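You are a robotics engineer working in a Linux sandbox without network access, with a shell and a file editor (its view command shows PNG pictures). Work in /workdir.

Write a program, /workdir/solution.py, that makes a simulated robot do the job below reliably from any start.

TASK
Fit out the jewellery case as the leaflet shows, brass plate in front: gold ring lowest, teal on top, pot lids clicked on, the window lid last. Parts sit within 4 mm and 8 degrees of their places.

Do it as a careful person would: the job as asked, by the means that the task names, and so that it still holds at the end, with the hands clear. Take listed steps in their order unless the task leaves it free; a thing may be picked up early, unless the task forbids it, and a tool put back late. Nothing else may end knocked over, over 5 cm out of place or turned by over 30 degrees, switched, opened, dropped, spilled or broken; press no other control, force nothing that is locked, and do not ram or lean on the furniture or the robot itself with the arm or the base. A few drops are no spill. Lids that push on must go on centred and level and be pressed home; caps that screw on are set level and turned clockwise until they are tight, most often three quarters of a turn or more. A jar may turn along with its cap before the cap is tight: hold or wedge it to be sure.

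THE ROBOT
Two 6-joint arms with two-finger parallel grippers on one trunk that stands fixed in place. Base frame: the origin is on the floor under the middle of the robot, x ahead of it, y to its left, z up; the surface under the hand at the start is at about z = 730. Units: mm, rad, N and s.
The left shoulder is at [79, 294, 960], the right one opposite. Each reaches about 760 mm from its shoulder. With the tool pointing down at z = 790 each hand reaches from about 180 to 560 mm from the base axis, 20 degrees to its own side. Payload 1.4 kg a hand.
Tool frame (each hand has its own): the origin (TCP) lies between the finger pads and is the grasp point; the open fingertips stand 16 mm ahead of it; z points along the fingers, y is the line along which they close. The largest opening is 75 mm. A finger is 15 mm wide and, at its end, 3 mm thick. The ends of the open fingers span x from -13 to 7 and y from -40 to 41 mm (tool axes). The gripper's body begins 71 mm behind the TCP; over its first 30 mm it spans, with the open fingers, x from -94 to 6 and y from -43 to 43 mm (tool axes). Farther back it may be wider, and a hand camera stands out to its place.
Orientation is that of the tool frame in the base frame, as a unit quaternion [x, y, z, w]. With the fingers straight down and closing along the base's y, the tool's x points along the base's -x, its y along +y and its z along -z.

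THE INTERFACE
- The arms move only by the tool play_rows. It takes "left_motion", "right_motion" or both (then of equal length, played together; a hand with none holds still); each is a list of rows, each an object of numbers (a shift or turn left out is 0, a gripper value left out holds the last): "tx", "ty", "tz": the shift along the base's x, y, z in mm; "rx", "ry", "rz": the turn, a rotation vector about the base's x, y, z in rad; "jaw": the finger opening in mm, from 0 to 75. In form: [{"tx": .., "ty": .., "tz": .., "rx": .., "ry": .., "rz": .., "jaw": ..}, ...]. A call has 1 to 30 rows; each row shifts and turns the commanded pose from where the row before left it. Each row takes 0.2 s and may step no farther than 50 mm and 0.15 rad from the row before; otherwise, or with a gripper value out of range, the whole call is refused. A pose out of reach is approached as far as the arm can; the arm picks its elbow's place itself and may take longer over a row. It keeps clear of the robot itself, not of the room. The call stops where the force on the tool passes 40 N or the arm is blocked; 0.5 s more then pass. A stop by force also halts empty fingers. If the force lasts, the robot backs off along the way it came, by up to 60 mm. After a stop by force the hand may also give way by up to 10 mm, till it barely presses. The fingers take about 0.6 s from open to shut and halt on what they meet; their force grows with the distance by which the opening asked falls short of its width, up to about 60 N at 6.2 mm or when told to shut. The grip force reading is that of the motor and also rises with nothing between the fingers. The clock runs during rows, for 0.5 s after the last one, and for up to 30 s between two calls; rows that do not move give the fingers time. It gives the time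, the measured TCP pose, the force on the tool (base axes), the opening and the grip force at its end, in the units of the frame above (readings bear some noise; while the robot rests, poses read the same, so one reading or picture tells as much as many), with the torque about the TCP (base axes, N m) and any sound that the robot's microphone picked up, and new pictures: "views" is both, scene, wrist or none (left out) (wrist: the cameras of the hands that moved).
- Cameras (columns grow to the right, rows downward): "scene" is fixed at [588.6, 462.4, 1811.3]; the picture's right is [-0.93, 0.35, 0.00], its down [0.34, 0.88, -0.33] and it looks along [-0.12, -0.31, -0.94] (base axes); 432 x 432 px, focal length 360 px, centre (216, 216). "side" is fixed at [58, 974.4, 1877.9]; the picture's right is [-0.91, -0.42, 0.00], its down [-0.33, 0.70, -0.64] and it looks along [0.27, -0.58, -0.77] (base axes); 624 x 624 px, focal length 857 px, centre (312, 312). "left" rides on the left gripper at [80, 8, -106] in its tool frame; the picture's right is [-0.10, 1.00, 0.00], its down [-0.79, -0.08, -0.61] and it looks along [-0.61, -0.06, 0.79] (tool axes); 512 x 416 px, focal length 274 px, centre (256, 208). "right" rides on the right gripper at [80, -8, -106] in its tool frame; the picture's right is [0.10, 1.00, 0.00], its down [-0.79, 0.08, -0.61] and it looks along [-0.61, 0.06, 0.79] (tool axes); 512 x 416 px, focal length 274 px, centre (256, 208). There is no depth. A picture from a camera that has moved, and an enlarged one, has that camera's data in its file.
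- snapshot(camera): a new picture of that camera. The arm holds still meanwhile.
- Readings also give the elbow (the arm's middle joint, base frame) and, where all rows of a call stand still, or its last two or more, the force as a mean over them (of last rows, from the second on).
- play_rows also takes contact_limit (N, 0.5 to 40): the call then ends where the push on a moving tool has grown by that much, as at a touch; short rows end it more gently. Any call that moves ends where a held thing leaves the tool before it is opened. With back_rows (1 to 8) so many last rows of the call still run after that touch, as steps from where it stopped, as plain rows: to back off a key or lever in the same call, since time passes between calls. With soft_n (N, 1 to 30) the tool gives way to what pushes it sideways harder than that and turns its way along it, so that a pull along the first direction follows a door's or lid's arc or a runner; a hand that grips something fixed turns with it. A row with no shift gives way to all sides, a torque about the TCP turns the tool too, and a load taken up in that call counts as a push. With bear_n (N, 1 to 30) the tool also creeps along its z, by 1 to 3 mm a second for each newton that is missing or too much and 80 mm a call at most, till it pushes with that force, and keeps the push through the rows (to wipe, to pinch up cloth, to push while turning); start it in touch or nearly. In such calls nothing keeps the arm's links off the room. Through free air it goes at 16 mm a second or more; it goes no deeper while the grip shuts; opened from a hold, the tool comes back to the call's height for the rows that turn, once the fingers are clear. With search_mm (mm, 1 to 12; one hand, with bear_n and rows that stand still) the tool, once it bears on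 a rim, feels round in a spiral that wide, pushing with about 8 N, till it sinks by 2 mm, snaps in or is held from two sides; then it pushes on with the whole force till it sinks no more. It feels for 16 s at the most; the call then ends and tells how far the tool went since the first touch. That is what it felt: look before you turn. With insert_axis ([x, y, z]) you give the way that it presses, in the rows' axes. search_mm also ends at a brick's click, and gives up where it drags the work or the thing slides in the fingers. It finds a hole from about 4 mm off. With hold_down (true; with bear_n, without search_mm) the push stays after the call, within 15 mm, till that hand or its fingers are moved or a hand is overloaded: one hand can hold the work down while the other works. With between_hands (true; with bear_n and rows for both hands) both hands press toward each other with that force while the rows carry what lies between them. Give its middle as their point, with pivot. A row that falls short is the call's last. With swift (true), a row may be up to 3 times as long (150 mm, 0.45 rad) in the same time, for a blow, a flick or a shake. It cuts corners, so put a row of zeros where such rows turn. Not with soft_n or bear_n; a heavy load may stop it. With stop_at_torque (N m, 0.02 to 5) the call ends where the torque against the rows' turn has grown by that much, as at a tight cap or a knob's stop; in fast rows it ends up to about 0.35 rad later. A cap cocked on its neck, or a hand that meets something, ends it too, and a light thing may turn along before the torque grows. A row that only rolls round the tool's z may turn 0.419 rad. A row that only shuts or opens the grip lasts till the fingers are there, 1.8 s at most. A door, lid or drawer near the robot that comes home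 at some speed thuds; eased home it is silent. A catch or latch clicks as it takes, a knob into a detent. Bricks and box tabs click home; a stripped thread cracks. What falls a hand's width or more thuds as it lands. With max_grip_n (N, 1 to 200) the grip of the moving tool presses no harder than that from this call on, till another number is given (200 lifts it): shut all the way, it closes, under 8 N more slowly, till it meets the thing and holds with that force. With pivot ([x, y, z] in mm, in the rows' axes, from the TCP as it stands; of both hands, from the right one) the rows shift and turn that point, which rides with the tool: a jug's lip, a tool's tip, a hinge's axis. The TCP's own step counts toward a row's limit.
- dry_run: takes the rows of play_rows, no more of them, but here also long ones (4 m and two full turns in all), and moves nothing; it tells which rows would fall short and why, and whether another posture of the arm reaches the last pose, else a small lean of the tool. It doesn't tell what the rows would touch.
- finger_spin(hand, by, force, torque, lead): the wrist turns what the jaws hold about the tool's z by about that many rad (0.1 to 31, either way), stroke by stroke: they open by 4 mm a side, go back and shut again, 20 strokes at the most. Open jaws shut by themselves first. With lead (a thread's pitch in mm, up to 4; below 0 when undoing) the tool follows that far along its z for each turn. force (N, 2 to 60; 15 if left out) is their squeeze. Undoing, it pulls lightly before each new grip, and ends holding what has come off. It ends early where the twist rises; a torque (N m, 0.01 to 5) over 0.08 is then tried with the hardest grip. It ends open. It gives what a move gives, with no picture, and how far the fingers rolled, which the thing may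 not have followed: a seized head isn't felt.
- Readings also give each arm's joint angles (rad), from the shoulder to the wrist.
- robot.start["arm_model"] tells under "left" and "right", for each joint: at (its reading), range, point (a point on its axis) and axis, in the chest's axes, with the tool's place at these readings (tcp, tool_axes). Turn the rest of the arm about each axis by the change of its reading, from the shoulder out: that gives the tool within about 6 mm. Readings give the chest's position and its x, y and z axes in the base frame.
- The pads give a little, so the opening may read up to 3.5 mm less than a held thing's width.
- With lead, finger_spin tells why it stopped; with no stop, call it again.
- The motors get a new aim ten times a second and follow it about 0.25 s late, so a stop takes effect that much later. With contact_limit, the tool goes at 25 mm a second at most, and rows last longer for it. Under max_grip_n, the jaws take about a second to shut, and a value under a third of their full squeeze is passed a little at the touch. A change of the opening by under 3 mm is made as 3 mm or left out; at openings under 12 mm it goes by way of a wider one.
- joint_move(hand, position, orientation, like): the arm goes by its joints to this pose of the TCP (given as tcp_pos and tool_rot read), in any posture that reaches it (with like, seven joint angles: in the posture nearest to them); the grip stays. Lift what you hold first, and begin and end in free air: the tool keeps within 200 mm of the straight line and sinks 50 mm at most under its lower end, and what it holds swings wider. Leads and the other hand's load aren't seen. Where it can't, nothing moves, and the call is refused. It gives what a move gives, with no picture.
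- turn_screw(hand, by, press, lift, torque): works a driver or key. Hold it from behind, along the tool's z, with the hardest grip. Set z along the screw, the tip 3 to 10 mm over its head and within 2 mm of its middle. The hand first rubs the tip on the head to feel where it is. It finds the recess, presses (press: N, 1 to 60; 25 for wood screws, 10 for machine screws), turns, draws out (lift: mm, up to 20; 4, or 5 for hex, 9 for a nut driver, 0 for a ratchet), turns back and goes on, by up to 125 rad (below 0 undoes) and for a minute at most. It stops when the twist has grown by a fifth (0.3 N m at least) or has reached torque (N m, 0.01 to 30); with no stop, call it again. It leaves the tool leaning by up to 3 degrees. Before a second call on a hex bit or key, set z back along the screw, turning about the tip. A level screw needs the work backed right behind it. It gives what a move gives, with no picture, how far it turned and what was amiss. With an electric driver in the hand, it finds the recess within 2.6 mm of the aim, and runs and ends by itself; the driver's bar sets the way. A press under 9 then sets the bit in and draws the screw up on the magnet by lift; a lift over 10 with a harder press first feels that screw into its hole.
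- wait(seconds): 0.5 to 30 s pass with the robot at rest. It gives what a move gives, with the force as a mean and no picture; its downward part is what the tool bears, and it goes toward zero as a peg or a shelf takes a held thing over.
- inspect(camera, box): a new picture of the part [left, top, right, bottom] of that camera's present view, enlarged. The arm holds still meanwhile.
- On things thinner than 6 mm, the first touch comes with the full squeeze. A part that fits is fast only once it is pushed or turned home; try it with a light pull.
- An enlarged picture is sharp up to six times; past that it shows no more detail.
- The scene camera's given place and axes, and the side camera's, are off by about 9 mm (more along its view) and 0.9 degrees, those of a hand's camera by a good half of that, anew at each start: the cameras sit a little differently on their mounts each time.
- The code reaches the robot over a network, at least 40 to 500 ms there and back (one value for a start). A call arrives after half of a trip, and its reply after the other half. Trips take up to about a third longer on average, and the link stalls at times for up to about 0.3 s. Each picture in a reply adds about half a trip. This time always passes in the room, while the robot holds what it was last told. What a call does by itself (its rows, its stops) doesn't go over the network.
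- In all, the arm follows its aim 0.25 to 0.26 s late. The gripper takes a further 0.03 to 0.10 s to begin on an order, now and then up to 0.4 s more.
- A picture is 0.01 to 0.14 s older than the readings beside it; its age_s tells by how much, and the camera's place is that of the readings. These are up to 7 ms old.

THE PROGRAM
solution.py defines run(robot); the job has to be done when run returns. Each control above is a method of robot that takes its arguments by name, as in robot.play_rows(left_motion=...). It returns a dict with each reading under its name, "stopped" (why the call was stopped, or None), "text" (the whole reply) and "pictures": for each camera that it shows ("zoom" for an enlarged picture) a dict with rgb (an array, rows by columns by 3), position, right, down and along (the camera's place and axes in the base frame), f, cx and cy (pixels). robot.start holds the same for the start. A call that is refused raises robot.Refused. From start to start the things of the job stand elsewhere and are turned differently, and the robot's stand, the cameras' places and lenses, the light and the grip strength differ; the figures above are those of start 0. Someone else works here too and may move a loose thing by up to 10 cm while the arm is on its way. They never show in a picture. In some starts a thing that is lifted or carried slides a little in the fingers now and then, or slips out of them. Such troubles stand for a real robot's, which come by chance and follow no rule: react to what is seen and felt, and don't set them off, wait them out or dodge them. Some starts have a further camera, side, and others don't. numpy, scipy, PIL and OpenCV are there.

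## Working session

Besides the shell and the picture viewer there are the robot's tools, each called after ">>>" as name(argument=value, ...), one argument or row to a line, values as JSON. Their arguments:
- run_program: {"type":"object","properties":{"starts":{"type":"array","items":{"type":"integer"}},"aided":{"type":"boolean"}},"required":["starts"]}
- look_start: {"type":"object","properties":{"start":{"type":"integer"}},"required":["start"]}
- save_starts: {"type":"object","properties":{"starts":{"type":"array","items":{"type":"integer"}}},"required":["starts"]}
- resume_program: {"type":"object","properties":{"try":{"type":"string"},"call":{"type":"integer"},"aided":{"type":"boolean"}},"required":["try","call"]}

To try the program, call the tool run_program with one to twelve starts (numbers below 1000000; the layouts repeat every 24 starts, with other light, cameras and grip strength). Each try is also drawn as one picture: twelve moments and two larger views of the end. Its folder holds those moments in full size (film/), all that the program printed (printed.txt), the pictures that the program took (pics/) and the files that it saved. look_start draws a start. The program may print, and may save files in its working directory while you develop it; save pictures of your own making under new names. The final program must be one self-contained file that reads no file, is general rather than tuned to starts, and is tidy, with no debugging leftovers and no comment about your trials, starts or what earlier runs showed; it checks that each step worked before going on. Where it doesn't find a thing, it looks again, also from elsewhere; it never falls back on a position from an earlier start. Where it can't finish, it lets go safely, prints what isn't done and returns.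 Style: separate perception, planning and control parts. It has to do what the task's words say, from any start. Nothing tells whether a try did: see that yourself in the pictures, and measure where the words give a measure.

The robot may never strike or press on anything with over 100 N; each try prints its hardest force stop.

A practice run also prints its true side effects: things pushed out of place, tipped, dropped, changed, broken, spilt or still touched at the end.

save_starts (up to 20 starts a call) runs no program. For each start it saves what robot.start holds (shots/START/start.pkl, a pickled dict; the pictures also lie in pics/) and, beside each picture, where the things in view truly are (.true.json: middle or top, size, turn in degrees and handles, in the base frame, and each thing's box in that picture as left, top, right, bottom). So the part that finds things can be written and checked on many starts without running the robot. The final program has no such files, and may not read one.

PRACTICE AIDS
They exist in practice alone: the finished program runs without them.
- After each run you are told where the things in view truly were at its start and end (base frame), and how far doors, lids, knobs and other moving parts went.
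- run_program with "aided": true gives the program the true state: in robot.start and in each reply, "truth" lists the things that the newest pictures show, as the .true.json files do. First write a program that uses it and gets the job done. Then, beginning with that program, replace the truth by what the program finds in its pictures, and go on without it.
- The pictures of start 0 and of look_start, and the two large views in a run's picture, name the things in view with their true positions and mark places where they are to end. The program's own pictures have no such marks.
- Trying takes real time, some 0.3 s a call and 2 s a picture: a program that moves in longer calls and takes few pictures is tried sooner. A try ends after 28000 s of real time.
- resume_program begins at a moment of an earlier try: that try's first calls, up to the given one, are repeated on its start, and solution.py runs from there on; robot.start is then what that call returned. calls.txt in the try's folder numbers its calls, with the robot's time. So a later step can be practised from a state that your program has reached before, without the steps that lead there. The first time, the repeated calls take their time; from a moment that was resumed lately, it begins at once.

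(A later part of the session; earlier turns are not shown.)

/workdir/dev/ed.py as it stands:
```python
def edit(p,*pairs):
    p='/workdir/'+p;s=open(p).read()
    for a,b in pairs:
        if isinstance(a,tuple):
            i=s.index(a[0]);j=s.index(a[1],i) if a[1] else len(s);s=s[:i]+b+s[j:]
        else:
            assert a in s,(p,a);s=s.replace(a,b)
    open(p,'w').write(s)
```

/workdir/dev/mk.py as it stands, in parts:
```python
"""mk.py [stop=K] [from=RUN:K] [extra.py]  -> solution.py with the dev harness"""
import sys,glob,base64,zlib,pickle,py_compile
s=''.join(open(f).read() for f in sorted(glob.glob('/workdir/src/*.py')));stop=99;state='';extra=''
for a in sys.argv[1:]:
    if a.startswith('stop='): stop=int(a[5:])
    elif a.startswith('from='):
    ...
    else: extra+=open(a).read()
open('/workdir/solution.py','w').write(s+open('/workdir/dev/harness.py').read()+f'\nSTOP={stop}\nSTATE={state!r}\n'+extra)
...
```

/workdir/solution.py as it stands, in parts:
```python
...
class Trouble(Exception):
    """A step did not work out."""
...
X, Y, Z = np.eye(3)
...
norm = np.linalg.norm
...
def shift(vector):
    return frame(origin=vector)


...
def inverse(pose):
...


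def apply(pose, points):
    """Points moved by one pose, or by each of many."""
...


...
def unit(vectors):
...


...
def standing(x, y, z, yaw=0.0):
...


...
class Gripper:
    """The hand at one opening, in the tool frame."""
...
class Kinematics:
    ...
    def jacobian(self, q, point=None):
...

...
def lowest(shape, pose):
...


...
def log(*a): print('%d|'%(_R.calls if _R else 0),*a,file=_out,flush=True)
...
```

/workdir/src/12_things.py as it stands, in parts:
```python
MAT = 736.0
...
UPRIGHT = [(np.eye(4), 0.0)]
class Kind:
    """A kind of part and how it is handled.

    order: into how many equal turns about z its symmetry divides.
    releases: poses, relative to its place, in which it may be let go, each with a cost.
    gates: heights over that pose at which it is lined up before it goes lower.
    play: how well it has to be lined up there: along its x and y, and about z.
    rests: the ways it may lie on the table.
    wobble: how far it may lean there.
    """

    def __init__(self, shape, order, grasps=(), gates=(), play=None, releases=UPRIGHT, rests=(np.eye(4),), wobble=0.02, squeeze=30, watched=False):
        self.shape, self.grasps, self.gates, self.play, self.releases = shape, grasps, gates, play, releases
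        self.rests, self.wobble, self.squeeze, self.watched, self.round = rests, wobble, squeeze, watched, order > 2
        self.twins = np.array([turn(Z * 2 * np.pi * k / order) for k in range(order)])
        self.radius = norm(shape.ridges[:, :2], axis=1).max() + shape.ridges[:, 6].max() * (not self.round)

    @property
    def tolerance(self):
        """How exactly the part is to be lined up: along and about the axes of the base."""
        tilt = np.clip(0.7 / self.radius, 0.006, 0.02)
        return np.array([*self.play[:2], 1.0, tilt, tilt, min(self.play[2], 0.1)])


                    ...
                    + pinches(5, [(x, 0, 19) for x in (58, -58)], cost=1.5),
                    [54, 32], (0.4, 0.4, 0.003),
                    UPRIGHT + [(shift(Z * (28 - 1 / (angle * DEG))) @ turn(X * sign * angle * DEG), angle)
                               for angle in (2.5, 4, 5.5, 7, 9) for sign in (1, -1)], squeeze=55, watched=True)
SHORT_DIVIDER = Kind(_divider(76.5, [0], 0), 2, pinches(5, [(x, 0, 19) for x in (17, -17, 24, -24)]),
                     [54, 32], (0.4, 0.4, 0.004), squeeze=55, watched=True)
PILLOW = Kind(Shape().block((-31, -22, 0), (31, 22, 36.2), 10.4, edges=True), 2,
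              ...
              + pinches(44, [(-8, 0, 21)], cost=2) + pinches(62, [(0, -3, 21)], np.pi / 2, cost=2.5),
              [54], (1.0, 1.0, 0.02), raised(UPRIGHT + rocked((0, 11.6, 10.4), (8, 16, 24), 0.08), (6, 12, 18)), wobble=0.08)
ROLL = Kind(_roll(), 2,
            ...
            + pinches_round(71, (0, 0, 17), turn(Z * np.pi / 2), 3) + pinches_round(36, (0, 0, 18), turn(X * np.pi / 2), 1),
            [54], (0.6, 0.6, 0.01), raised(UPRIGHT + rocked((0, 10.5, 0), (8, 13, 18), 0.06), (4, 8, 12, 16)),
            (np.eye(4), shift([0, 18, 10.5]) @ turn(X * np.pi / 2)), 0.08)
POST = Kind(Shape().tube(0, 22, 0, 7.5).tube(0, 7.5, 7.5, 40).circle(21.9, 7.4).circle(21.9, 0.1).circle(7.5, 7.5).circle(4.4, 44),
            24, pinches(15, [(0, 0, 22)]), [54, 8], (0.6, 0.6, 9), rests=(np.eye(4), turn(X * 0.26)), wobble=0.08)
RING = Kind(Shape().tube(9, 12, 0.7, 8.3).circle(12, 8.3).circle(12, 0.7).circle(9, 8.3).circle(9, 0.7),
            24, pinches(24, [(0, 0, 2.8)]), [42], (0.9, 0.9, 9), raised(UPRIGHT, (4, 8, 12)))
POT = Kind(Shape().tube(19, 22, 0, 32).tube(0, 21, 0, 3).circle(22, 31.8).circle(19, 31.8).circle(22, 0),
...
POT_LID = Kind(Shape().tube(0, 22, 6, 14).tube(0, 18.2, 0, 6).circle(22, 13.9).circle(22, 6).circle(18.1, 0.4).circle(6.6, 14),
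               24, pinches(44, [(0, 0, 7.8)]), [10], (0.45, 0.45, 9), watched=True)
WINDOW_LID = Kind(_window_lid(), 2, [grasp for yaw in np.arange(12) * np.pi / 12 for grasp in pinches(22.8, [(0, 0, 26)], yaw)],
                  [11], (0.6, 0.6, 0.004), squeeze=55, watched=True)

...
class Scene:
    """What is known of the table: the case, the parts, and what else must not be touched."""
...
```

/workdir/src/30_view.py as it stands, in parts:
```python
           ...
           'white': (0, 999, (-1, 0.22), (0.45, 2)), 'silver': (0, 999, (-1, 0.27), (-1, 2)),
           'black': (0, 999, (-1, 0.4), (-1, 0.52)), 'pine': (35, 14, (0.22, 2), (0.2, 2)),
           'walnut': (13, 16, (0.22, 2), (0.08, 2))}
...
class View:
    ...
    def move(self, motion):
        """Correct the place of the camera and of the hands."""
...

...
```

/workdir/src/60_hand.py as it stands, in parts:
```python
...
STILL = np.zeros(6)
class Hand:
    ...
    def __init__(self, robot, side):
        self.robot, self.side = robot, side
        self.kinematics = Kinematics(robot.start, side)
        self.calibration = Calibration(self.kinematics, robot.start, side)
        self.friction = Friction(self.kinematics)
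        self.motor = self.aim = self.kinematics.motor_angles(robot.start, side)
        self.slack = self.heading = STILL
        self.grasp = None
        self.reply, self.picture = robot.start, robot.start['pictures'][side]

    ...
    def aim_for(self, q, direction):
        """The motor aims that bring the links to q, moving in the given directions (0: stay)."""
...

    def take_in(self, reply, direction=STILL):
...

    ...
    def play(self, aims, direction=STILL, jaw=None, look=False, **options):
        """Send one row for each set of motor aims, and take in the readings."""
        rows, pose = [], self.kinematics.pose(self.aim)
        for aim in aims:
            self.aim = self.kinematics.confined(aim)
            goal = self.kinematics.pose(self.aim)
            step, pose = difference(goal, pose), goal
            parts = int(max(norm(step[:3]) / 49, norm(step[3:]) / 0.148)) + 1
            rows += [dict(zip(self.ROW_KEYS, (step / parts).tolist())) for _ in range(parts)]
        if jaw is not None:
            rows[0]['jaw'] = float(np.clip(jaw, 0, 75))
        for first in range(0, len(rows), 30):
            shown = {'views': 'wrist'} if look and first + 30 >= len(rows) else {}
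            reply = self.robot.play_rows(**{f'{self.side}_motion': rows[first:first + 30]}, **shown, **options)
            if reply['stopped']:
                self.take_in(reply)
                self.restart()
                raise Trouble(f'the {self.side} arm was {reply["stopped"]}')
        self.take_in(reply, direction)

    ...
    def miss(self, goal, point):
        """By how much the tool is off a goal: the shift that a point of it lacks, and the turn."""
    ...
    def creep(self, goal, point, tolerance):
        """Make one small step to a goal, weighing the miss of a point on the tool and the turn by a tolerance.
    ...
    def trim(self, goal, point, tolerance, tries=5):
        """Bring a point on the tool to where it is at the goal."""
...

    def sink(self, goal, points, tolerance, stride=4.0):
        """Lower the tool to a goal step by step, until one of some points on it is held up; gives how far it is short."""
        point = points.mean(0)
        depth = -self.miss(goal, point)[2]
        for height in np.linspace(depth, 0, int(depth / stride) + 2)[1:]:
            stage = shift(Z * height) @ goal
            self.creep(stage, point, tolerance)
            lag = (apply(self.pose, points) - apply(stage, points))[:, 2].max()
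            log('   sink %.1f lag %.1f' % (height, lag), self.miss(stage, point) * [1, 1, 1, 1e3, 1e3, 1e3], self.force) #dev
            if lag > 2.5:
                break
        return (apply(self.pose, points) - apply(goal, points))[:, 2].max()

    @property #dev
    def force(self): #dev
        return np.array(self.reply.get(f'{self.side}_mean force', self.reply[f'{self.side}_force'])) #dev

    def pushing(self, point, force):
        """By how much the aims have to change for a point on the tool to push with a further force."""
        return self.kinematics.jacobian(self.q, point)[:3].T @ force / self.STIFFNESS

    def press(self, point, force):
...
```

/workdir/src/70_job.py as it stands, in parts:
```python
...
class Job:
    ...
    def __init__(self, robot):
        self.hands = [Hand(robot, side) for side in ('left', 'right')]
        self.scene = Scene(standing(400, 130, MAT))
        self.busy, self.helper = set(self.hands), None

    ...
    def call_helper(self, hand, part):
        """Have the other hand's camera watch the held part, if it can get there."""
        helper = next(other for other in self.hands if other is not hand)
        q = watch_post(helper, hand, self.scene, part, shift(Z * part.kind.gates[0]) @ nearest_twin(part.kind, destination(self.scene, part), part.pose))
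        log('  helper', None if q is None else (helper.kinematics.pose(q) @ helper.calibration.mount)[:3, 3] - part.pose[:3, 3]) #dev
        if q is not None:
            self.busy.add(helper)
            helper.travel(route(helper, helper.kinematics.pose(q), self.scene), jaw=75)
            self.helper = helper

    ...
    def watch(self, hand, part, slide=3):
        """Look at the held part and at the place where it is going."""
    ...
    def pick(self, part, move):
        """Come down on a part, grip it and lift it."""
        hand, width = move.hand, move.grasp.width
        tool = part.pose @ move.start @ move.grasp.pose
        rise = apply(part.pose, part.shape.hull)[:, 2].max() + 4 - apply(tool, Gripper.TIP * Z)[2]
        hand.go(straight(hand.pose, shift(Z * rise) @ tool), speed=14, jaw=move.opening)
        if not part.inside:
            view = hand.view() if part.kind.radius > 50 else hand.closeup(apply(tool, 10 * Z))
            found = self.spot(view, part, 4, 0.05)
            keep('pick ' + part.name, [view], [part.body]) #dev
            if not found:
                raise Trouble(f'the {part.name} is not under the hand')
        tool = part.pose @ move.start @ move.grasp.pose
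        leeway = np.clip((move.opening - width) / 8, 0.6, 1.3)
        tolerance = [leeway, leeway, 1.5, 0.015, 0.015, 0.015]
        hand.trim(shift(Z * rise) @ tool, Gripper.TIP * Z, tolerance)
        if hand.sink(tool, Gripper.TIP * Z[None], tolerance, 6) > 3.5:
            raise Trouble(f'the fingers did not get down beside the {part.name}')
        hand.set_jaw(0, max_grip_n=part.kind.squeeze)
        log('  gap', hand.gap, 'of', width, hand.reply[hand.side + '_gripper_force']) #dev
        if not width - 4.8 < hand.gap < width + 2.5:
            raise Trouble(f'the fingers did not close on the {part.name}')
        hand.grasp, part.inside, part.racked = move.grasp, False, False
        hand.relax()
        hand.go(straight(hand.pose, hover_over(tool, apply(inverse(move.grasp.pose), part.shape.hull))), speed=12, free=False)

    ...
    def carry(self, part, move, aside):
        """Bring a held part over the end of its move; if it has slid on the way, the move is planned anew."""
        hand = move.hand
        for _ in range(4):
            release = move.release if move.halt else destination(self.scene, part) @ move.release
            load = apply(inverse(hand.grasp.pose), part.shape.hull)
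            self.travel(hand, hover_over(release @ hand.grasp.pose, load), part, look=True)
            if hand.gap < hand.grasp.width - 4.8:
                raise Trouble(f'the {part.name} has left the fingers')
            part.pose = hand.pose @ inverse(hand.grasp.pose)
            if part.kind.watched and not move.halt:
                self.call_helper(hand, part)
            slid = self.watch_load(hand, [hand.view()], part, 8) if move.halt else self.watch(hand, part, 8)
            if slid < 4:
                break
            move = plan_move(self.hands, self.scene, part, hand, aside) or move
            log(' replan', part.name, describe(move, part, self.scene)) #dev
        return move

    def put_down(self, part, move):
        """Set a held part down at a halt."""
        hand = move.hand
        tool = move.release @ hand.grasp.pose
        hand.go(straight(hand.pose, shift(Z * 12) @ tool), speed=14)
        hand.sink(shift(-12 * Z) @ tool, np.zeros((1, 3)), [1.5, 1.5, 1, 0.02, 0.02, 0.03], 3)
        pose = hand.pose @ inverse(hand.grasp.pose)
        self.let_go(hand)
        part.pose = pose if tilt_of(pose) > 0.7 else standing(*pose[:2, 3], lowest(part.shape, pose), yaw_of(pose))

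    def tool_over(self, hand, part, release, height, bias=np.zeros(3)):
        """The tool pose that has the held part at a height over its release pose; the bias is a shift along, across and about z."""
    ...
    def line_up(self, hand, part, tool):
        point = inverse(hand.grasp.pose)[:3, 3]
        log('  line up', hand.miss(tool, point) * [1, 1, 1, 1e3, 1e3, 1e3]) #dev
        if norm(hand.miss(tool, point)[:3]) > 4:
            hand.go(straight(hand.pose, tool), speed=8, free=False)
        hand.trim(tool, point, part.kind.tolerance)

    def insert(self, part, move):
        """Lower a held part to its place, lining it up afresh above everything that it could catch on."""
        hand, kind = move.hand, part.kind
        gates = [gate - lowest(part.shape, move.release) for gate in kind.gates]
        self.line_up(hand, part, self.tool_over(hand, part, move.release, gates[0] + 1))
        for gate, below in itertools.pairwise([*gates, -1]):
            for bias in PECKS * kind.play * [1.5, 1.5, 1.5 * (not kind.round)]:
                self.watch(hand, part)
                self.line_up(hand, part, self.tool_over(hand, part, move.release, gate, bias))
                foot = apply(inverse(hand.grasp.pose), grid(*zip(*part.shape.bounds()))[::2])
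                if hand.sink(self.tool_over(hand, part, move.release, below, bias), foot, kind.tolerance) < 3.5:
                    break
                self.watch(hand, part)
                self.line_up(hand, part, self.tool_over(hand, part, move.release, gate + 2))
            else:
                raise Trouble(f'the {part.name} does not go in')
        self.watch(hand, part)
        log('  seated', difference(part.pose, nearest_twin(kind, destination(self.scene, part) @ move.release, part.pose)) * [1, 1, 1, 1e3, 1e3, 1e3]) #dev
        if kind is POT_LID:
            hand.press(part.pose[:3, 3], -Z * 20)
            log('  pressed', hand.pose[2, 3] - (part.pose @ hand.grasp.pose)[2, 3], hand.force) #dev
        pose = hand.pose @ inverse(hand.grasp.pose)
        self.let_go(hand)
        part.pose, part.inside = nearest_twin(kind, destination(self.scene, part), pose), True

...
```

```bash
cd /workdir; cat runs/020*/out.txt | cut -c1-200
```

```text
31| zero m [-0.1 -0.7  0.4  0.1  0.0 -0.0] vis [ 0.0  0.0 -0.0 -0.0  0.0  0.0] |read [ 0.0  0.0  0.0] vis [ 0.0  0.0 -0.0] 0.363 247.8 172.1 [1.91, -0.61, -0.31]
32| zero m [-0.1 -0.7  0.4  0.1  0.0 -0.0] vis [-0.3  0.6 -1.2  1.3 -0.3 -0.4] |read [ 0.0  0.0  0.0] vis [-0.0 -0.0  0.0] 0.363 247.8 172.1 [1.72, -0.56, -0.14]
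33| zero m [-0.1 -0.7  0.4  0.1  0.0 -0.0] vis [-0.4 -0.3  0.4 -0.1 -0.4 -0.7] |read [ 0.0  0.0  0.0] vis [-0.1 -0.0  0.0] 0.363 247.8 172.1 [1.86, -0.44, -0.4]
34| rock 0  1 m [ 1.6 -0.8  0.3 -0.5 -0.0  0.5] vis [ 0.0 -0.3  0.3 -0.2  0.1  0.0] |read [ 0.5  0.5  0.0] vis [-0.0 -0.0  0.0] 0.363 248.9 172.6 [0.09, -0.23, -0.26]
35| rock 0 -1 m [ 2.0  0.0 -0.2 -0.3  0.2 -0.1] vis [ 0.0 -0.1 -0.3  0.3  0.1  0.0] |read [ 0.6  0.6 -0.1] vis [ 0.0 -0.0  0.1] 0.363 249.0 172.6 [0.01, 0.06, -0.44]
36| rock 0  1 m [ 1.9 -1.0  0.2 -0.5  0.1 -0.1] vis [ 0.5 -0.8  0.8 -1.0  0.7  0.7] |read [ 0.6  0.5  0.1] vis [ 0.1 -0.0  0.1] 0.363 249.0 172.6 [0.12, 0.01, -0.29]
37| rock 0 -1 m [ 2.9  0.1 -0.4 -0.4  0.4  0.2] vis [ 0.4 -0.5  0.2 -0.4  0.6  0.5] |read [ 0.8  0.8 -0.1] vis [ 0.2 -0.1  0.2] 0.361 249.0 172.8 [0.07, -0.26, -0.13]
38| rock 2  1 m [ 0.5 -0.8  0.0 -0.5 -0.1  0.2] vis [ 0.6 -0.2 -0.3 -0.0  0.8  0.5] |read [ 0.4  0.1  0.1] vis [ 0.2 -0.1  0.2] 0.363 248.1 172.2 [0.85, -0.28, 0.1]
39| rock 2 -1 m [ 1.9 -1.0  0.2 -0.6 -0.2  0.0] vis [ 0.7 -0.2 -0.5  0.2  1.0  0.5] |read [ 0.7  0.6  0.2] vis [ 0.2 -0.0  0.2] 0.363 248.8 172.7 [0.26, 0.12, -0.19]
40| rock 2  1 m [ 1.8 -0.7 -0.8  0.1 -0.1 -0.0] vis [ 0.2 -0.5 -0.6  0.4  0.3 -0.1] |read [ 0.8  0.5  0.3] vis [ 0.2 -0.1  0.3] 0.363 248.8 172.6 [-0.72, 0.12, -0.57]
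41| rock 2 -1 m [ 1.3 -0.7 -0.9 -0.0 -0.0  0.4] vis [ 0.2 -1.1  0.2 -0.5  0.3 -0.1] |read [ 0.8  0.3  0.3] vis [ 0.3 -0.1  0.4] 0.363 248.8 172.4 [-1.16, 0.19, -0.09]
42| rock 5  1 m [ 3.5  0.0 -1.4  0.2  1.5  0.5] vis [ 0.3 -0.7 -0.6  0.2  0.4 -0.1] |read [ 1.0  0.7  0.2] vis [ 0.3 -0.1  0.4] 0.361 249.0 172.9 [0.45, -0.26, -0.18]
43| rock 5 -1 m [ 3.7  0.0 -1.5  0.1  1.4  0.6] vis [ 0.1 -0.3 -1.2  0.7  0.1 -0.3] |read [ 1.1  0.8  0.2] vis [ 0.4 -0.1  0.4] 0.361 249.0 173.0 [0.63, -0.28, -0.13]
44| rock 5  1 m [ 2.7 -0.7 -1.0 -0.1  1.6  0.2] vis [ 0.4 -0.1 -1.7  1.0  0.4  0.1] |read [ 0.9  0.3  0.4] vis [ 0.4 -0.1  0.5] 0.361 248.9 172.5 [0.0, -0.04, -0.19]
45| rock 5 -1 m [ 2.7 -0.8 -0.4 -1.2  1.6  0.2] vis [ 0.2  0.3 -2.2  1.4  0.3  0.0] |read [ 1.0  0.3  0.3] vis [ 0.4 -0.1  0.4] 0.361 248.9 172.5 [1.18, -0.58, 0.37]
46| rock 1  1 m [ 3.7  0.1 -1.5  0.1  1.5  0.5] vis [ 0.1  0.4 -2.7  1.9 -0.0 -0.4] |read [ 1.1  0.7  0.2] vis [ 0.4 -0.1  0.5] 0.361 249.1 172.9 [-0.76, -0.03, -0.34]
47| rock 1 -1 m [ 3.5 -0.6 -1.2  0.1  1.2  0.5] vis [-0.0  0.4 -2.8  1.9 -0.3 -0.7] |read [ 1.1  0.7  0.4] vis [ 0.5 -0.1  0.5] 0.361 248.9 173.0 [0.28, -0.22, 0.07]
48| rock 1  1 m [ 2.7 -0.7 -1.2 -0.3  1.4  0.2] vis [ 0.1  0.6 -3.2  2.2 -0.2 -0.5] |read [ 1.1  0.3  0.5] vis [ 0.5 -0.1  0.5] 0.361 248.9 172.5 [-0.25, -0.34, -0.12]
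49| rock 1 -1 m [ 1.8 -0.9 -0.6 -1.4  1.2 -0.0] vis [ 0.2 -0.6 -1.4  0.5  0.0 -0.4] |read [ 1.1  0.0  0.4] vis [ 0.5 -0.1  0.5] 0.363 248.9 172.3 [-0.08, 0.0, -0.26]
50| y+ m [ 3.2 -0.9 -0.7 -1.4  1.2  0.4] vis [ 0.4 -0.2 -2.0  0.9  0.2 -0.2] |read [ 1.3  0.5  0.4] vis [ 0.6 -0.1  0.6] 0.361 248.9 172.8 [0.08, -0.45, -0.41]
51| y+ m [ 4.1 -1.1 -0.6 -1.1  1.3  0.1] vis [ 0.4 -0.4 -1.7  0.5  0.2 -0.1] |read [ 1.4  0.8  0.4] vis [ 0.6 -0.1  0.5] 0.36 248.9 173.1 [0.22, -0.25, 0.07]
52| y+ m [ 4.4 -1.2 -0.7 -1.0  1.1  0.2] vis [ 0.8 -0.4 -1.9  0.9  0.5  0.1] |read [ 1.5  1.0  0.5] vis [ 0.6 -0.0  0.6] 0.36 248.9 173.3 [1.23, -1.18, 0.08]
53| y+ m [ 4.6 -1.1 -0.6 -1.1  1.0  0.3] vis [ 0.8 -0.7 -1.0 -0.1  0.4  0.4] |read [ 1.5  1.0  0.4] vis [ 0.6 -0.0  0.5] 0.36 248.9 173.4 [1.34, -1.24, 0.18]
54| y+ m [ 4.9 -1.5  0.3 -1.6  0.9  1.1] vis [ 0.7 -1.0  0.0 -1.3  0.4  0.6] |read [ 1.4  1.3  0.3] vis [ 0.7 -0.0  0.4] 0.36 248.9 173.6 [1.35, -1.41, 0.23]
55| y+ m [ 5.3 -1.4  0.7 -1.5  1.4  1.1] vis [ 0.2 -0.7 -0.7 -0.3 -0.7 -0.5] |read [ 1.3  1.4  0.2] vis [ 0.6  0.0  0.4] 0.358 248.9 173.6 [1.67, -1.5, 0.31]
56| y+ m [ 7.4 -0.8  0.2 -1.0  1.5  1.1] vis [ 2.4 -0.1 -1.3  0.3  0.0  0.2] |read [ 1.5  2.1  0.1] vis [ 0.9  0.7  0.4] 0.356 249.0 174.3 [2.7, -1.81, 0.61]
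57| y+ m [ 8.0 -1.9  1.1 -1.0  1.7  1.3] vis [ 3.6 -0.4 -0.9  0.4  0.9  0.9] |read [ 1.4  2.3  0.3] vis [ 0.8  0.9  0.4] 0.356 249.9 174.5 [2.7, -1.96, 0.63]
58| y+ m [ 9.7 -0.9  0.5 -0.9  2.0  1.1] vis [ 5.1 -1.2  0.8 -1.0  1.2  1.7] |read [ 1.7  2.8  0.1] vis [ 0.9  1.5  0.3] 0.354 250.0 174.9 [2.62, -1.76, 0.33]
59| y+ m [ 9.9 -1.8  1.9 -1.4  1.8  1.2] vis [ 5.4 -0.8 -0.3  0.8  0.8  0.7] |read [ 1.6  3.0  0.1] vis [ 0.8  1.7  0.4] 0.354 250.0 175.1 [2.92, -1.8, 0.34]
60| y- m [10.1 -1.8  2.0 -1.4  1.8  1.3] vis [ 5.3 -1.7  1.8 -1.2  0.4  0.7] |read [ 1.6  3.1  0.1] vis [ 0.8  1.8  0.2] 0.354 250.0 175.2 [2.81, -2.04, 0.45]
61| y- m [ 9.7 -2.8  2.7 -1.5  1.6  1.2] vis [ 4.8 -1.2  1.3 -0.8 -0.1  0.4] |read [ 1.4  3.0  0.3] vis [ 0.8  1.7  0.1] 0.354 249.8 175.2 [2.47, -1.76, 0.24]
62| y- m [ 9.7 -2.8  2.7 -1.5  1.6  1.2] vis [ 5.5 -1.7  2.2 -1.6  0.5  1.2] |read [ 1.4  3.0  0.3] vis [ 0.8  1.8  0.1] 0.354 249.8 175.2 [1.63, -1.22, -0.13]
63| y- m [ 9.8 -2.8  2.7 -1.4  1.5  1.3] vis [ 6.0 -1.4  1.6 -0.9  0.9  1.5] |read [ 1.4  3.1  0.3] vis [ 0.8  1.9  0.2] 0.354 249.8 175.3 [1.35, -1.09, -0.15]
64| y- m [ 8.6 -2.8  2.8 -1.4  1.5  0.9] vis [ 6.0 -1.4  1.5 -0.6  0.7  1.3] |read [ 1.2  2.7  0.3] vis [ 0.8  2.0  0.2] 0.356 249.8 174.9 [1.41, -0.53, -0.24]
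65| y- m [ 8.6 -2.8  2.8 -1.4  1.5  0.9] vis [ 5.7 -1.5  1.4 -0.4  0.3  0.9] |read [ 1.2  2.7  0.3] vis [ 0.7  2.0  0.2] 0.356 249.8 174.9 [1.07, -0.46, -0.09]
66| y- m [ 7.4 -2.7  2.7 -1.5  1.7  1.7] vis [ 6.0 -1.1  0.8  0.0  0.8  1.5] |read [ 1.0  2.2  0.3] vis [ 0.8  2.0  0.2] 0.356 249.8 174.4 [0.03, 0.04, -0.43]
67| y- m [ 7.4 -2.7  2.7 -1.5  1.7  1.7] vis [ 6.0 -2.0  2.1 -1.3  0.9  1.8] |read [ 1.0  2.2  0.3] vis [ 0.8  1.9  0.3] 0.356 249.8 174.4 [-0.23, 0.0, -0.15]
68| y- m [ 6.1 -2.2  2.4 -1.9  1.2  1.4] vis [ 5.9 -1.8  1.6 -0.9  0.9  1.7] |read [ 1.0  1.8  0.1] vis [ 0.9  1.9  0.3] 0.358 249.1 174.1 [-0.05, 0.1, -0.11]
69| y- m [ 5.0 -2.3  2.3 -1.8  1.2  1.1] vis [ 5.7 -1.8  1.6 -1.3  0.8  1.5] |read [ 0.9  1.4  0.2] vis [ 1.0  1.8  0.3] 0.36 249.1 173.7 [-1.09, 0.38, -0.78]
70| y- m [ 4.5 -2.4  2.2 -1.7  1.4  0.9] vis [ 5.5 -1.8  1.3 -1.1  0.7  1.5] |read [ 0.8  1.2  0.2] vis [ 1.0  1.7  0.4] 0.36 249.1 173.4 [-0.39, 0.75, -0.35]
71| y- m [ 4.5 -2.5  2.1 -1.6  1.4  0.9] vis [ 5.1 -2.1  1.3 -0.9  0.3  0.9] |read [ 0.8  1.2  0.3] vis [ 1.0  1.6  0.5] 0.36 249.1 173.4 [-0.19, 0.44, -0.07]
72| y- m [ 4.1 -2.3  1.2 -1.5  1.8  0.7] vis [ 5.4 -1.6 -0.3  0.8  0.7  0.7] |read [ 1.0  0.8  0.4] vis [ 1.0  1.7  0.7] 0.36 249.1 173.2 [-1.42, 1.4, -0.99]
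73| y- m [ 3.6 -2.3  0.9 -1.5  1.7  0.5] vis [ 5.0 -0.7 -1.8  1.7  0.7  1.1] |read [ 1.0  0.6  0.5] vis [ 1.1  1.5  0.7] 0.361 249.1 173.0 [-1.69, 1.23, -0.81]
74| y- m [ 2.7 -2.4  1.0 -1.4  2.2  0.1] vis [ 3.6 -0.8 -1.9  1.5  0.2  0.3] |read [ 0.8  0.2  0.5] vis [ 1.0  1.0  0.8] 0.361 249.1 172.5 [-0.82, 1.42, -0.42]
75| y- m [ 2.6 -2.4  0.8 -1.4  2.2  0.1] vis [ 3.5 -0.6 -2.8  2.3  0.4  0.2] |read [ 0.9  0.1  0.6] vis [ 1.1  0.9  0.9] 0.361 249.1 172.4 [-1.62, 1.12, -0.5]
75| END sim 216 real 91 cpu 4
```

```bash
cd /workdir; stat -c '%n %y' runs/017_start*/out.txt runs/017_start*/solution.py runs/014_start*/out.txt; tail -qn1 runs/017_start*/out.txt runs/014_start*/out.txt; cat > tmp/e.py <<'EOF'
exec(open('/workdir/dev/ed.py').read())
edit('src/60_hand.py',
("        self.grasp = None\n        self.reply, self.picture = robot.start","        self.grasp = self.partner = None\n        self.reply, self.picture = robot.start"),
("""            if reply['stopped']:
                self.take_in(reply)""","""            self.partner.take_in(reply)
            if reply['stopped']:
                self.take_in(reply)"""),
(("    def sink(self","    @property #dev"),'''    def sink(self, goal, point, tolerance, stride=4.0):
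        """Lower a point on the tool to its goal step by step, until it is held up; gives how far it is short."""
        depth = -self.miss(goal, point)[2]
        for height in np.linspace(depth, 0, int(depth / stride) + 2)[1:]:
            stage = shift(Z * height) @ goal
            self.creep(stage, point, tolerance)
            log('   sink %.1f' % height, self.miss(stage, point) * [1, 1, 1, 1e3, 1e3, 1e3], self.force[2]) #dev
            if -self.miss(stage, point)[2] > 4.2:
                break
        return -self.miss(goal, point)[2]

    def rub(self, goals, feet, load=3.0):
        """Bear down on those of some points on the tool that are held up, and push them sideways to one goal after the other.

        Tells whether they have all dropped. The elbow, which cannot make fine steps, is left to its friction.
        """
        level, pushes = apply(self.pose, feet)[:, 2].max(), np.full(len(feet), 0.3)
        for goal in goals:
            courses = unit((apply(goal, feet) - apply(self.pose, feet)) * [1, 1, 0])
            for _ in range(8):
                here = apply(self.pose, feet)
                ways, caught = (apply(goal, feet) - here) * [1, 1, 0], here[:, 2] > level - 1.8
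                log('   rub', ways[:, :2].ravel(), here[:, 2] - level, pushes, self.force[2]) #dev
                if not caught.any():
                    return True
                pushed = caught & (np.sum(ways * courses, axis=1) > 0.3)
                if not pushed.any():
                    break
                ways = unit(ways) * pushed[:, None]
                rows = np.array([self.kinematics.jacobian(self.q, point)[:3] for point in here]) * [1, 1, 0, 1, 1, 1]
                wanted = np.where(caught[:, None], ways - 0.4 * Z, 0)
                step = np.linalg.lstsq(np.vstack([*rows, np.diag([600, 10, 10, 10, 10, 10])]), np.r_[wanted.ravel(), STILL], rcond=None)[0]
                self.heading = np.sign(step) * (np.abs(step) * norm(rows, axis=1).max(0) > 0.2)
                forces = ways * pushes[:, None] - np.outer(caught, Z) * load / caught.sum()
                aim = self.aim_for(self.q, self.heading) + sum(map(self.pushing, here, forces))
                self.play([(self.aim + aim) / 2, aim, aim, aim])
                pushes += 0.3 * (pushed & (np.sum((apply(self.pose, feet) - here) * ways, axis=1) < 0.4))
            pushes = np.maximum(pushes - 0.3, 0.3)
        return False

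'''))
edit('src/30_view.py',("'pine': (35, 14, (0.22, 2), (0.2, 2))","'pine': (41, 22, (0.15, 2), (0.2, 2))"))
edit('src/12_things.py',
("    gates: heights over that pose at which it is lined up before it goes lower.\n    play: how well it has to be lined up there: along its x and y, and about z.\n",
 "    gates: heights at which it can catch on something, each with the axis along which it then has to give way.\n    play: how well it has to be lined up there: along its x and y, and about z.\n    feet: the points on which it catches.\n"),
("releases=UPRIGHT, rests=(np.eye(4),), wobble=0.02, squeeze=30, watched=False):","releases=UPRIGHT, rests=(np.eye(4),), wobble=0.02, squeeze=30, watched=False,\n                 feet=((0, 0, 0),)):"),
("        self.twins = np.array","        self.feet = np.array(feet, float)\n        self.twins = np.array"),
("[54, 32], (0.4, 0.4, 0.003)","[(49.7, 0), (28, 1)], (0.5, 0.5, 0.004)"),
("for sign in (1, -1)], squeeze=55, watched=True)","for sign in (1, -1)], squeeze=55, watched=True,\n                    feet=[(110, 0, 0), (-110, 0, 0)])"),
("[54, 32], (0.4, 0.4, 0.004), squeeze=55, watched=True)","[(49.7, 0), (28, 1), (17, 0)], (0.5, 0.5, 0.005), squeeze=55, watched=True, feet=[(75, 0, 0), (-75, 0, 0)])"),
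("[54], (1.0, 1.0, 0.02)","[(49.7, 0)], (1.0, 1.0, 0.02)"),
("[54], (0.6, 0.6, 0.01)","[(49.7, 0), (34, 0)], (0.7, 0.7, 0.012)"),
("[54, 8], (0.6, 0.6, 9)","[(49.7, 0), (3, 0)], (0.7, 0.7, 9)"),
("[42], (0.9, 0.9, 9)","[(37, 0)], (0.9, 0.9, 9)"),
("[10], (0.45, 0.45, 9)","[(6, 0)], (0.5, 0.5, 9)"),
("[11], (0.6, 0.6, 0.004), squeeze=55, watched=True)","[(7, 0)], (0.6, 0.6, 0.004), squeeze=55, watched=True, feet=[(73, 0, 0), (-73, 0, 0), (0, 108, 0), (0, -108, 0)])"))
edit('src/70_job.py',
("        self.scene = Scene(standing(400, 130, MAT))\n","        self.hands[1].partner, self.hands[0].partner = self.hands\n        self.scene = Scene(standing(400, 130, MAT))\n"),
("        helper = next(other for other in self.hands if other is not hand)\n","        helper = hand.partner\n"),
("part.kind.gates[0]) @ nearest_twin","part.kind.gates[0][0]) @ nearest_twin"),
("hand.sink(tool, Gripper.TIP * Z[None], tolerance, 6) > 3.5","hand.sink(tool, Gripper.TIP * Z, tolerance, 6) > 4.2"),
("hand.sink(shift(-12 * Z) @ tool, np.zeros((1, 3)),","hand.sink(shift(-12 * Z) @ tool, np.zeros(3),"),
("            if part.kind.watched and not move.halt:\n","            if part.kind.watched and not move.halt and not self.helper:\n"),
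("        hand.trim(tool, point, part.kind.tolerance)\n","        hand.trim(tool, point, part.kind.tolerance, 3)\n"),
(("    def insert(self","        self.watch(hand, part)\n        log('  seated'"),'''    def work_past(self, hand, part, release, axis):
        """Rub a held part over what it has caught on; tells whether it has dropped."""
        kind = part.kind
        self.watch(hand, part)
        sides = np.eye(3)[[axis, 1 - axis]]
        lack = (inverse(part.pose) @ self.tool_over(hand, part, release, 0) @ inverse(hand.grasp.pose))[:3, 3]
        sides[0] *= np.sign(lack[axis]) or 1
        biases = [size * side for side, sizes in zip(sides, [(1.2, -1.2, 2.2, -2.2), (1.2, -1.2)]) for size in sizes]
        if len(kind.feet) != 2:
            biases = [np.zeros(3), *(biases[k] for k in (0, 4, 1, 5, 2, 3))]
        return hand.rub([self.tool_over(hand, part, release, 0, bias) for bias in biases], apply(inverse(hand.grasp.pose), kind.feet))

    def insert(self, part, move):
        """Lower a held part to its place, lining it up afresh above everything that it could catch on."""
        hand, kind = move.hand, part.kind
        floor = lowest(part.shape, move.release)
        gates = [(height - floor, axis) for height, axis in kind.gates if height > floor]
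        stops = [height + 4 for height, _ in gates[:2]] + [-1]
        self.line_up(hand, part, self.tool_over(hand, part, move.release, stops[0] + 1))
        for above, below in itertools.pairwise(stops):
            free = False
            for _ in range(8):
                if not free:
                    self.watch(hand, part)
                    self.line_up(hand, part, self.tool_over(hand, part, move.release, above))
                short = hand.sink(self.tool_over(hand, part, move.release, below), inverse(hand.grasp.pose)[:3, 3], kind.tolerance)
                if short < 4.2:
                    break
                free = self.work_past(hand, part, move.release, min(gates, key=lambda gate: abs(gate[0] - below - short))[1])
                if not free:
                    self.line_up(hand, part, self.tool_over(hand, part, move.release, above + 2))
            else:
                raise Trouble(f'the {part.name} does not go in')
'''),
(("\n\nPECKS =",None),""))
EOF
python tmp/e.py; python dev/mk.py stop=9 from=017_start9:0
```

```text
runs/017_start0/out.txt 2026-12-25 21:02:39.897028845 +0000
runs/017_start13/out.txt 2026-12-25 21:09:04.093011591 +0000
runs/017_start9/out.txt 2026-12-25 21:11:46.529004296 +0000
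runs/017_start0/solution.py 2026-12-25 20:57:19.514934478 +0000
runs/017_start13/solution.py 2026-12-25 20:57:18.565809474 +0000
runs/017_start9/solution.py 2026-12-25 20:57:16.542063109 +0000
runs/014_start0/out.txt 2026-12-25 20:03:59.777186929 +0000
runs/014_start13/out.txt 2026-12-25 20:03:38.461187886 +0000
runs/014_start3/out.txt 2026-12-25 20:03:29.321188297 +0000
36| END sim 195 real 319 cpu 93
181| END sim 365 real 704 cpu 113
200| END sim 361 real 868 cpu 107
274.15231680870056 234.6
251.53036618232727 202.9
243.69895672798157 193.7
resume /workdir/runs/017_start9 call 28
```

>>> resume_program(
  try="017_start9",
  call=28,
)

```text
start 9: the program ran to its end; ended at 697 s after 366 calls; force stops 0; side effects: none; picture: runs/021_start9/film.png
truly, at the start (base frame, mm): walnut jewellery case middle [394.0, 130.0, 764.0], turned -90.0 degrees; long divider middle [285.0, 410.0, 758.0], turned -90.0 degrees; short divider middle [245.0, 410.0, 758.0], turned -90.0 degrees; short divider middle [205.0, 410.0, 758.0], turned -90.0 degrees; pink ring roll middle [531.0, -310.0, 752.0], turned 55.0 degrees; pink ring roll middle [531.0, -243.0, 752.0], turned -81.0 degrees; pink ring roll middle [450.0, -160.0, 754.0], turned -85.0 degrees; blue watch pillow middle [440.0, -291.0, 754.0], turned 50.0 degrees; black ring post middle [209.0, 252.0, 758.0], turned 171.0 degrees; gold band ring middle [235.0, 90.0, 740.0], turned -90.0 degrees; silver band ring middle [235.0, 30.0, 740.0], turned -90.0 degrees; teal band ring middle [235.0, 150.0, 740.0], turned -90.0 degrees; white earring pot middle [363.0, -135.0, 752.0], turned 21.0 degrees; red earring pot middle [350.0, -230.0, 752.0], turned -90.0 degrees; green earring pot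 middle [350.0, -60.0, 752.0], turned -90.0 degrees; window lid middle [420.0, 410.0, 755.0], turned -90.0 degrees
truly, at the end (base frame, mm): walnut jewellery case middle [394.0, 130.0, 764.0], turned -90.0 degrees; long divider middle [395.0, 130.0, 759.0], turned 90.0 degrees; short divider middle [395.0, 92.0, 759.0], turned -180.0 degrees; short divider middle [395.0, 168.0, 759.0], turned 180.0 degrees; pink ring roll middle [207.0, -118.0, 754.0], turned 150.0 degrees; pink ring roll middle [532.0, -244.0, 752.0], turned -81.0 degrees; pink ring roll middle [435.0, 229.0, 760.0], turned -88.0 degrees; blue watch pillow middle [439.0, 58.0, 760.0], turned 89.0 degrees; black ring post middle [434.0, 130.0, 764.0], turned -174.0 degrees; gold band ring middle [235.0, 90.0, 740.0], turned -90.0 degrees; silver band ring middle [235.0, 30.0, 740.0], turned -90.0 degrees; teal band ring middle [235.0, 150.0, 740.0], turned -90.0 degrees; white earring pot middle [363.0, -135.0, 752.0], turned 21.0 degrees; red earring pot middle [350.0, -230.0, 752.0], turned -90.0 degrees; green earring pot middle [350.0, -60.0, 752.0], turned -90.0 degrees; window lid middle [420.0, 410.0, 755.0], turned -90.0 degrees
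~~~~~~~~~~^^^^^^
  File "solution.py", line 1950, in move_part
    self.pick(part, move)
    ~~~~~~~~~^^^^^^^^^^^^
  File "solution.py", line 1831, in pick
    raise Trouble(f'the fingers did not get down beside the {part.name}')
<run_path>.Trouble: the fingers did not get down beside the ring roll
```

```bash
cd /workdir; wc -l runs/021*/out.txt; grep -v "  case\|  load\|line up" runs/021*/out.txt | cut -c1-110 | head -130
```

```text
373 runs/021_start9/out.txt
28| === 0 long divider  sim 0 real 1 cpu 0
28|  plan long divider L w5 o25 s0/0 h0 t0 c0.2
30|   rack 79 707 [-3.0  0.6 -1.4  0.4  0.4  0.7]
32|   rack 76 753 [ 0.1  0.1  0.5  0.0 -0.2  0.0]
32|    trim 0 [ 0.3 -0.1  0.2  1.2 -1.2 -1.9]
33|    sink 14.4 [ 0.7 -0.5  0.1 -0.8 -5.0 -4.0] 3.3
34|    sink 9.6 [ 0.3  0.7  0.7  2.1 -4.6  2.7] 3.0
35|    sink 4.8 [-0.1  0.3 -0.5  1.5  2.4  2.6] 2.5
36|    sink 0.0 [-0.4  0.2  0.2  3.7  0.1  2.5] 3.6
37|   gap 4.3 of 5 56.1
41|   helper [-246.1 -181.5  135.5]
44|  replan long divider L w5 o25 s1/0 h0 t0 c0.1
46|   helper [-245.7 -181.3  136.8]
53|    trim 2 [ 1.7 -1.1  3.6 -3.0  0.9 -5.1]
58|    trim 2 [ 0.8 -0.7  1.5  1.7  2.3  3.9]
59|    sink 16.9 [ 2.0 -0.3  0.7  2.6 -5.4 -2.4] 1.7
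60|    sink 13.5 [ 0.3  0.4 -0.4  3.8 -1.5  2.3] 2.2
61|    sink 10.1 [-2.0  1.0 -1.1  4.1  6.2  2.3] 2.6
62|    sink 6.7 [-0.1 -0.2  0.2 -0.3 -0.9  0.6] 1.9
63|    sink 3.4 [-1.0  0.0 -1.1  1.5  5.3 -2.9] 3.2
64|    sink 0.0 [ 1.0 -0.2  1.6  0.9 -4.4  0.4] 1.4
68|    trim 2 [ 0.2  0.0  0.3  2.4 -1.5 -0.1]
69|    sink 29.1 [-0.9  0.6 -2.9  5.8  3.9 -0.1] -2.4
70|    sink 25.4 [ 0.5 -0.3  0.6  4.5  1.8 -0.1] 3.1
71|    sink 21.8 [ 0.5 -0.3 -0.2  3.5  0.2 -0.1] 2.3
72|    sink 18.2 [ 0.6 -0.3  1.5  1.3 -3.4 -0.1] 1.7
73|    sink 14.5 [ 0.7 -0.2  0.9  0.8 -5.9 -0.0] 1.3
74|    sink 10.9 [-0.4  0.3 -2.0  3.2 -0.7 -0.0] 3.0
75|    sink 7.3 [-0.1  0.1  0.3  3.6  0.3 -0.0] 2.3
76|    sink 3.6 [ 0.2 -0.2  0.8  1.2 -2.9 -0.0] 2.7
77|    sink 0.0 [-0.4 -0.2 -0.9  0.4 -1.3 -0.0] 3.0
79|   seated [ 0.6  0.2 -0.4 -2.0  5.4 -2.7]
84|  examine long divider 78 202 [ 0.3  1.3  1.1  0.7 -0.3 -0.1]
84| === 1 short divider  sim 226 real 145 cpu 12
84|  plan short divider L w5 o25 s0/0 h0 t0 c0.1
87|   rack 75 587 [-0.6  8.3  0.2  0.3  0.1  0.1]
87|  plan short divider L w5 o25 s1/0 h0 t0 c0.1
88|   rack 69 563 [-0.7 -0.8  0.2  0.0  0.0 -0.0]
90|   rack 79 591 [ 0.8  1.2 -0.4 -0.1 -0.0  0.0]
90|    trim 0 [ 0.3  0.4 -0.1  0.1  1.0 -1.3]
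91|    sink 14.7 [ 2.3  1.7  1.5  1.6 -8.5  1.4] 3.1
92|    sink 9.8 [-1.3 -1.2 -0.8 -8.2  4.5  1.3] 1.9
93|    sink 4.9 [-0.1  0.8 -0.4  0.3  0.7  1.4] 2.6
94|    sink 0.0 [-0.2  0.3  0.0  2.4 -1.4  0.1] 3.3
95|   gap 3.9 of 5 56.4
98|   helper [  26.4 -287.9  155.9]
101|  replan short divider L w5 o25 s1/1 h0 t0 c0.0
103|   helper [  25.7 -287.8  157.0]
110|    trim 2 [-2.4  1.1 -1.7  4.6 18.0 -3.0]
115|    trim 2 [ 0.3 -0.2  1.1  3.7 11.2  0.4]
116|    sink 17.2 [ 0.8 -0.3  0.3  0.3  7.1 -7.0] 1.9
117|    sink 13.7 [ 1.3 -0.6  1.9 -1.6  1.1 -3.2] 1.3
118|    sink 10.3 [-0.1  0.3 -0.9  4.3  5.7  3.5] 2.6
119|    sink 6.9 [-0.2  0.4 -0.7  2.1  3.8  0.7] 2.7
120|    sink 3.4 [ 0.1  0.2 -0.1  1.1  1.8  0.4] 2.3
121|    sink 0.0 [ 0.7 -0.8  0.3 -4.5 -0.5 -2.6] 1.6
126|    trim 2 [-0.5  1.2 -0.7  9.5  1.0 -1.2]
127|    sink 30.0 [-0.5  1.0 -3.0  8.3  2.5 -1.2] -1.0
128|    sink 26.2 [-0.4 -0.3 -0.3  6.1 10.9 -1.4] -1.4
129|    sink 22.5 [ 0.3 -0.2 -0.2  6.0  7.3 -2.9] 3.2
130|    sink 18.7 [ 0.2 -0.2  1.7  5.2  4.5 -1.2] 2.8
131|    sink 15.0 [ 1.1 -0.5  1.9  3.1 -0.8 -1.1] 3.1
132|    sink 11.2 [ 0.2 -0.1 -1.2  5.3  3.0  0.6] 1.2
133|    sink 7.5 [-0.1  0.2 -0.6  6.4  1.8  2.8] 2.5
134|    sink 3.7 [ 0.1  0.0  1.2  3.7 -1.2  0.6] 1.8
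135|    sink 0.0 [ 0.4 -0.3 -0.8  0.8 -3.1 -2.7] 5.1
137|   seated [ 0.0  0.3  0.2  2.6 -0.1  1.9]
142|  examine short divider 89 128 [ 0.7  0.3  0.4  0.0  0.0  0.1]
142| === 2 short divider  sim 321 real 283 cpu 20
142|  plan short divider L w5 o25 s0/0 h0 t0 c0.1
144|   rack 80 521 [ 0.2 -0.1  0.1 -0.2  0.3 -0.2]
145|    TEXT None [] []
146|   rack 67 513 [ 0.2  0.3  0.8  0.2  0.0 -0.1]
151|    trim 4 [  0.8  -0.4   1.2 -12.8   7.6  -2.9]
152|    sink 13.5 [  0.1  -1.2  -1.0 -12.9   7.8  -2.9] 3.1
153|    sink 9.0 [ 1.1  0.0 -0.5 -6.0  2.1 -2.0] 2.8
154|    sink 4.5 [ 1.5  0.5  0.7 -2.1 -1.2 -1.6] 2.7
155|    sink 0.0 [ 2.3  1.7  0.6  1.6 -2.8 -1.8] 2.5
156|   gap 3.9 of 5 56.3
159|    off goal [  19.9 -105.1    5.8   42.7  -23.3   16.6]
159|    restart left [ 421.2  179.4  888.5]
161|   helper [ -34.0 -275.6  169.3]
168|    trim 2 [-0.5 -0.3  1.2  8.5  1.0 -2.0]
173|    trim 2 [-0.4  0.4  0.3  2.5 12.5 -3.0]
174|    sink 17.9 [ 1.4 -0.7  1.3 -1.4  1.5  3.8] 1.9
175|    sink 14.3 [ 0.1 -0.4 -1.8 -1.4  6.5  4.1] 2.7
176|    sink 10.7 [-0.1  0.2  2.5 -3.6  0.4 -3.9] 2.5
177|    sink 7.1 [-0.1  0.1 -0.8 -3.4  1.0 -0.2] 2.7
178|    sink 3.6 [ 0.1  0.2 -2.2 -3.5  2.3  0.5] 2.5
179|    sink 0.0 [ 0.6 -0.1  2.2 -5.7 -2.0  0.5] 1.8
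184|    trim 2 [-0.3  0.9 -0.6  0.4  4.6  2.7]
185|    sink 29.8 [-0.5  0.4 -1.4 -0.4  9.3  2.1] -2.0
186|    sink 26.1 [ 0.8 -0.1  1.3 -5.0  1.5 -2.7] 2.1
187|    sink 22.4 [-0.6 -0.1  0.9 -5.3  5.1  0.8] 3.4
188|    sink 18.6 [-0.4  0.3 -0.5 -3.7  4.4  1.2] 2.4
189|    sink 14.9 [ 1.1  0.2  0.1 -4.5 -2.9  1.2] 3.0
190|    sink 11.2 [ 0.5  0.3 -0.2 -4.6 -2.1  1.4] 3.5
191|    sink 7.5 [ 0.7  0.1  0.6 -7.8 -4.6  2.1] 2.9
192|    sink 3.7 [-0.5  0.3 -0.8 -6.2  2.7  2.1] 1.9
193|    sink 0.0 [-0.0 -0.0 -1.4 -6.9  6.5  2.8] 4.5
195|   seated [ 0.2 -0.1  0.6  5.2 -7.5 -3.7]
200|  examine short divider 89 131 [ 0.8 -0.2 -0.3  0.1  0.0 -0.3]
200| === 3 ring post  sim 403 real 400 cpu 27
200|  plan ring post L w15 o35 s2/0 h0 t0 c0.0
202|    TEXT None [] []
202|    off goal [ 12.9  39.2 -52.7  13.1   4.5 -17.2]
202|    restart left [ 220.5  247.0  833.4]
204|    TEXT None [] []
204|   spot ring post 72 101 [ 3.3 -0.9  0.1 -2.2  1.5  0.1]
204|   spot gold ring 75 65 [ 5.1 -5.6 -0.2 -0.2  0.1 -0.0]
206|   spot ring post 55 195 [ 0.5  0.3  1.7 -0.1 -0.4  0.0]
211|    trim 4 [ 0.7 -0.6  0.7  5.0  1.2 -0.7]
212|    sink 16.0 [  6.6  -1.7   2.4  -8.9 -30.3 -24.1] 3.7
213|    sink 10.7 [ -0.3   0.5   0.1  -0.6   4.1 -20.7] 3.2
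214|    sink 5.3 [ 1.8 -0.6 -0.1 -3.1 -3.3 -4.8] 2.8
215|    sink 0.0 [-1.4  0.9 -1.2  0.1  5.8  3.5] 3.9
216|   gap 13.7 of 15 27.1
219|    off goal [   5.4   61.2 -121.7   63.9   -1.3  -27.1]
219|    restart left [ 447.3  125.0  857.1]
226|    trim 2 [  0.7  -0.5   1.7   4.8  -7.1 -21.0]
229|    trim 1 [ 0.2 -0.2 -0.0  5.0 -4.4 15.0]
230|    sink 42.8 [ 0.3 -0.2 -1.8  6.2 -1.3 10.0] -1.0
231|    sink 38.9 [-0.2  0.1 -0.1  9.2  5.4 10.0] -1.5
232|    sink 35.0 [ 0.4  0.5 -0.5  9.8  8.0 -6.4] -1.7
233|    sink 31.1 [ -0.3   0.2   0.5   8.3  17.1 -15.9] -0.9
234|    sink 27.3 [  1.2  -1.5   0.5   2.9  17.0 -18.2] -1.0
235|    sink 23.4 [ -1.0   0.4  -0.6   8.1  28.4 -37.3] -2.0
236|    sink 19.5 [  0.5  -0.2  -0.5   8.6  29.6 -38.9] -1.1
237|    sink 15.6 [  1.0  -0.4   2.0   6.2  24.1 -39.4] 1.6
238|    sink 11.7 [ -0.1   0.1   0.0   9.0  30.4 -40.7] 2.7
```

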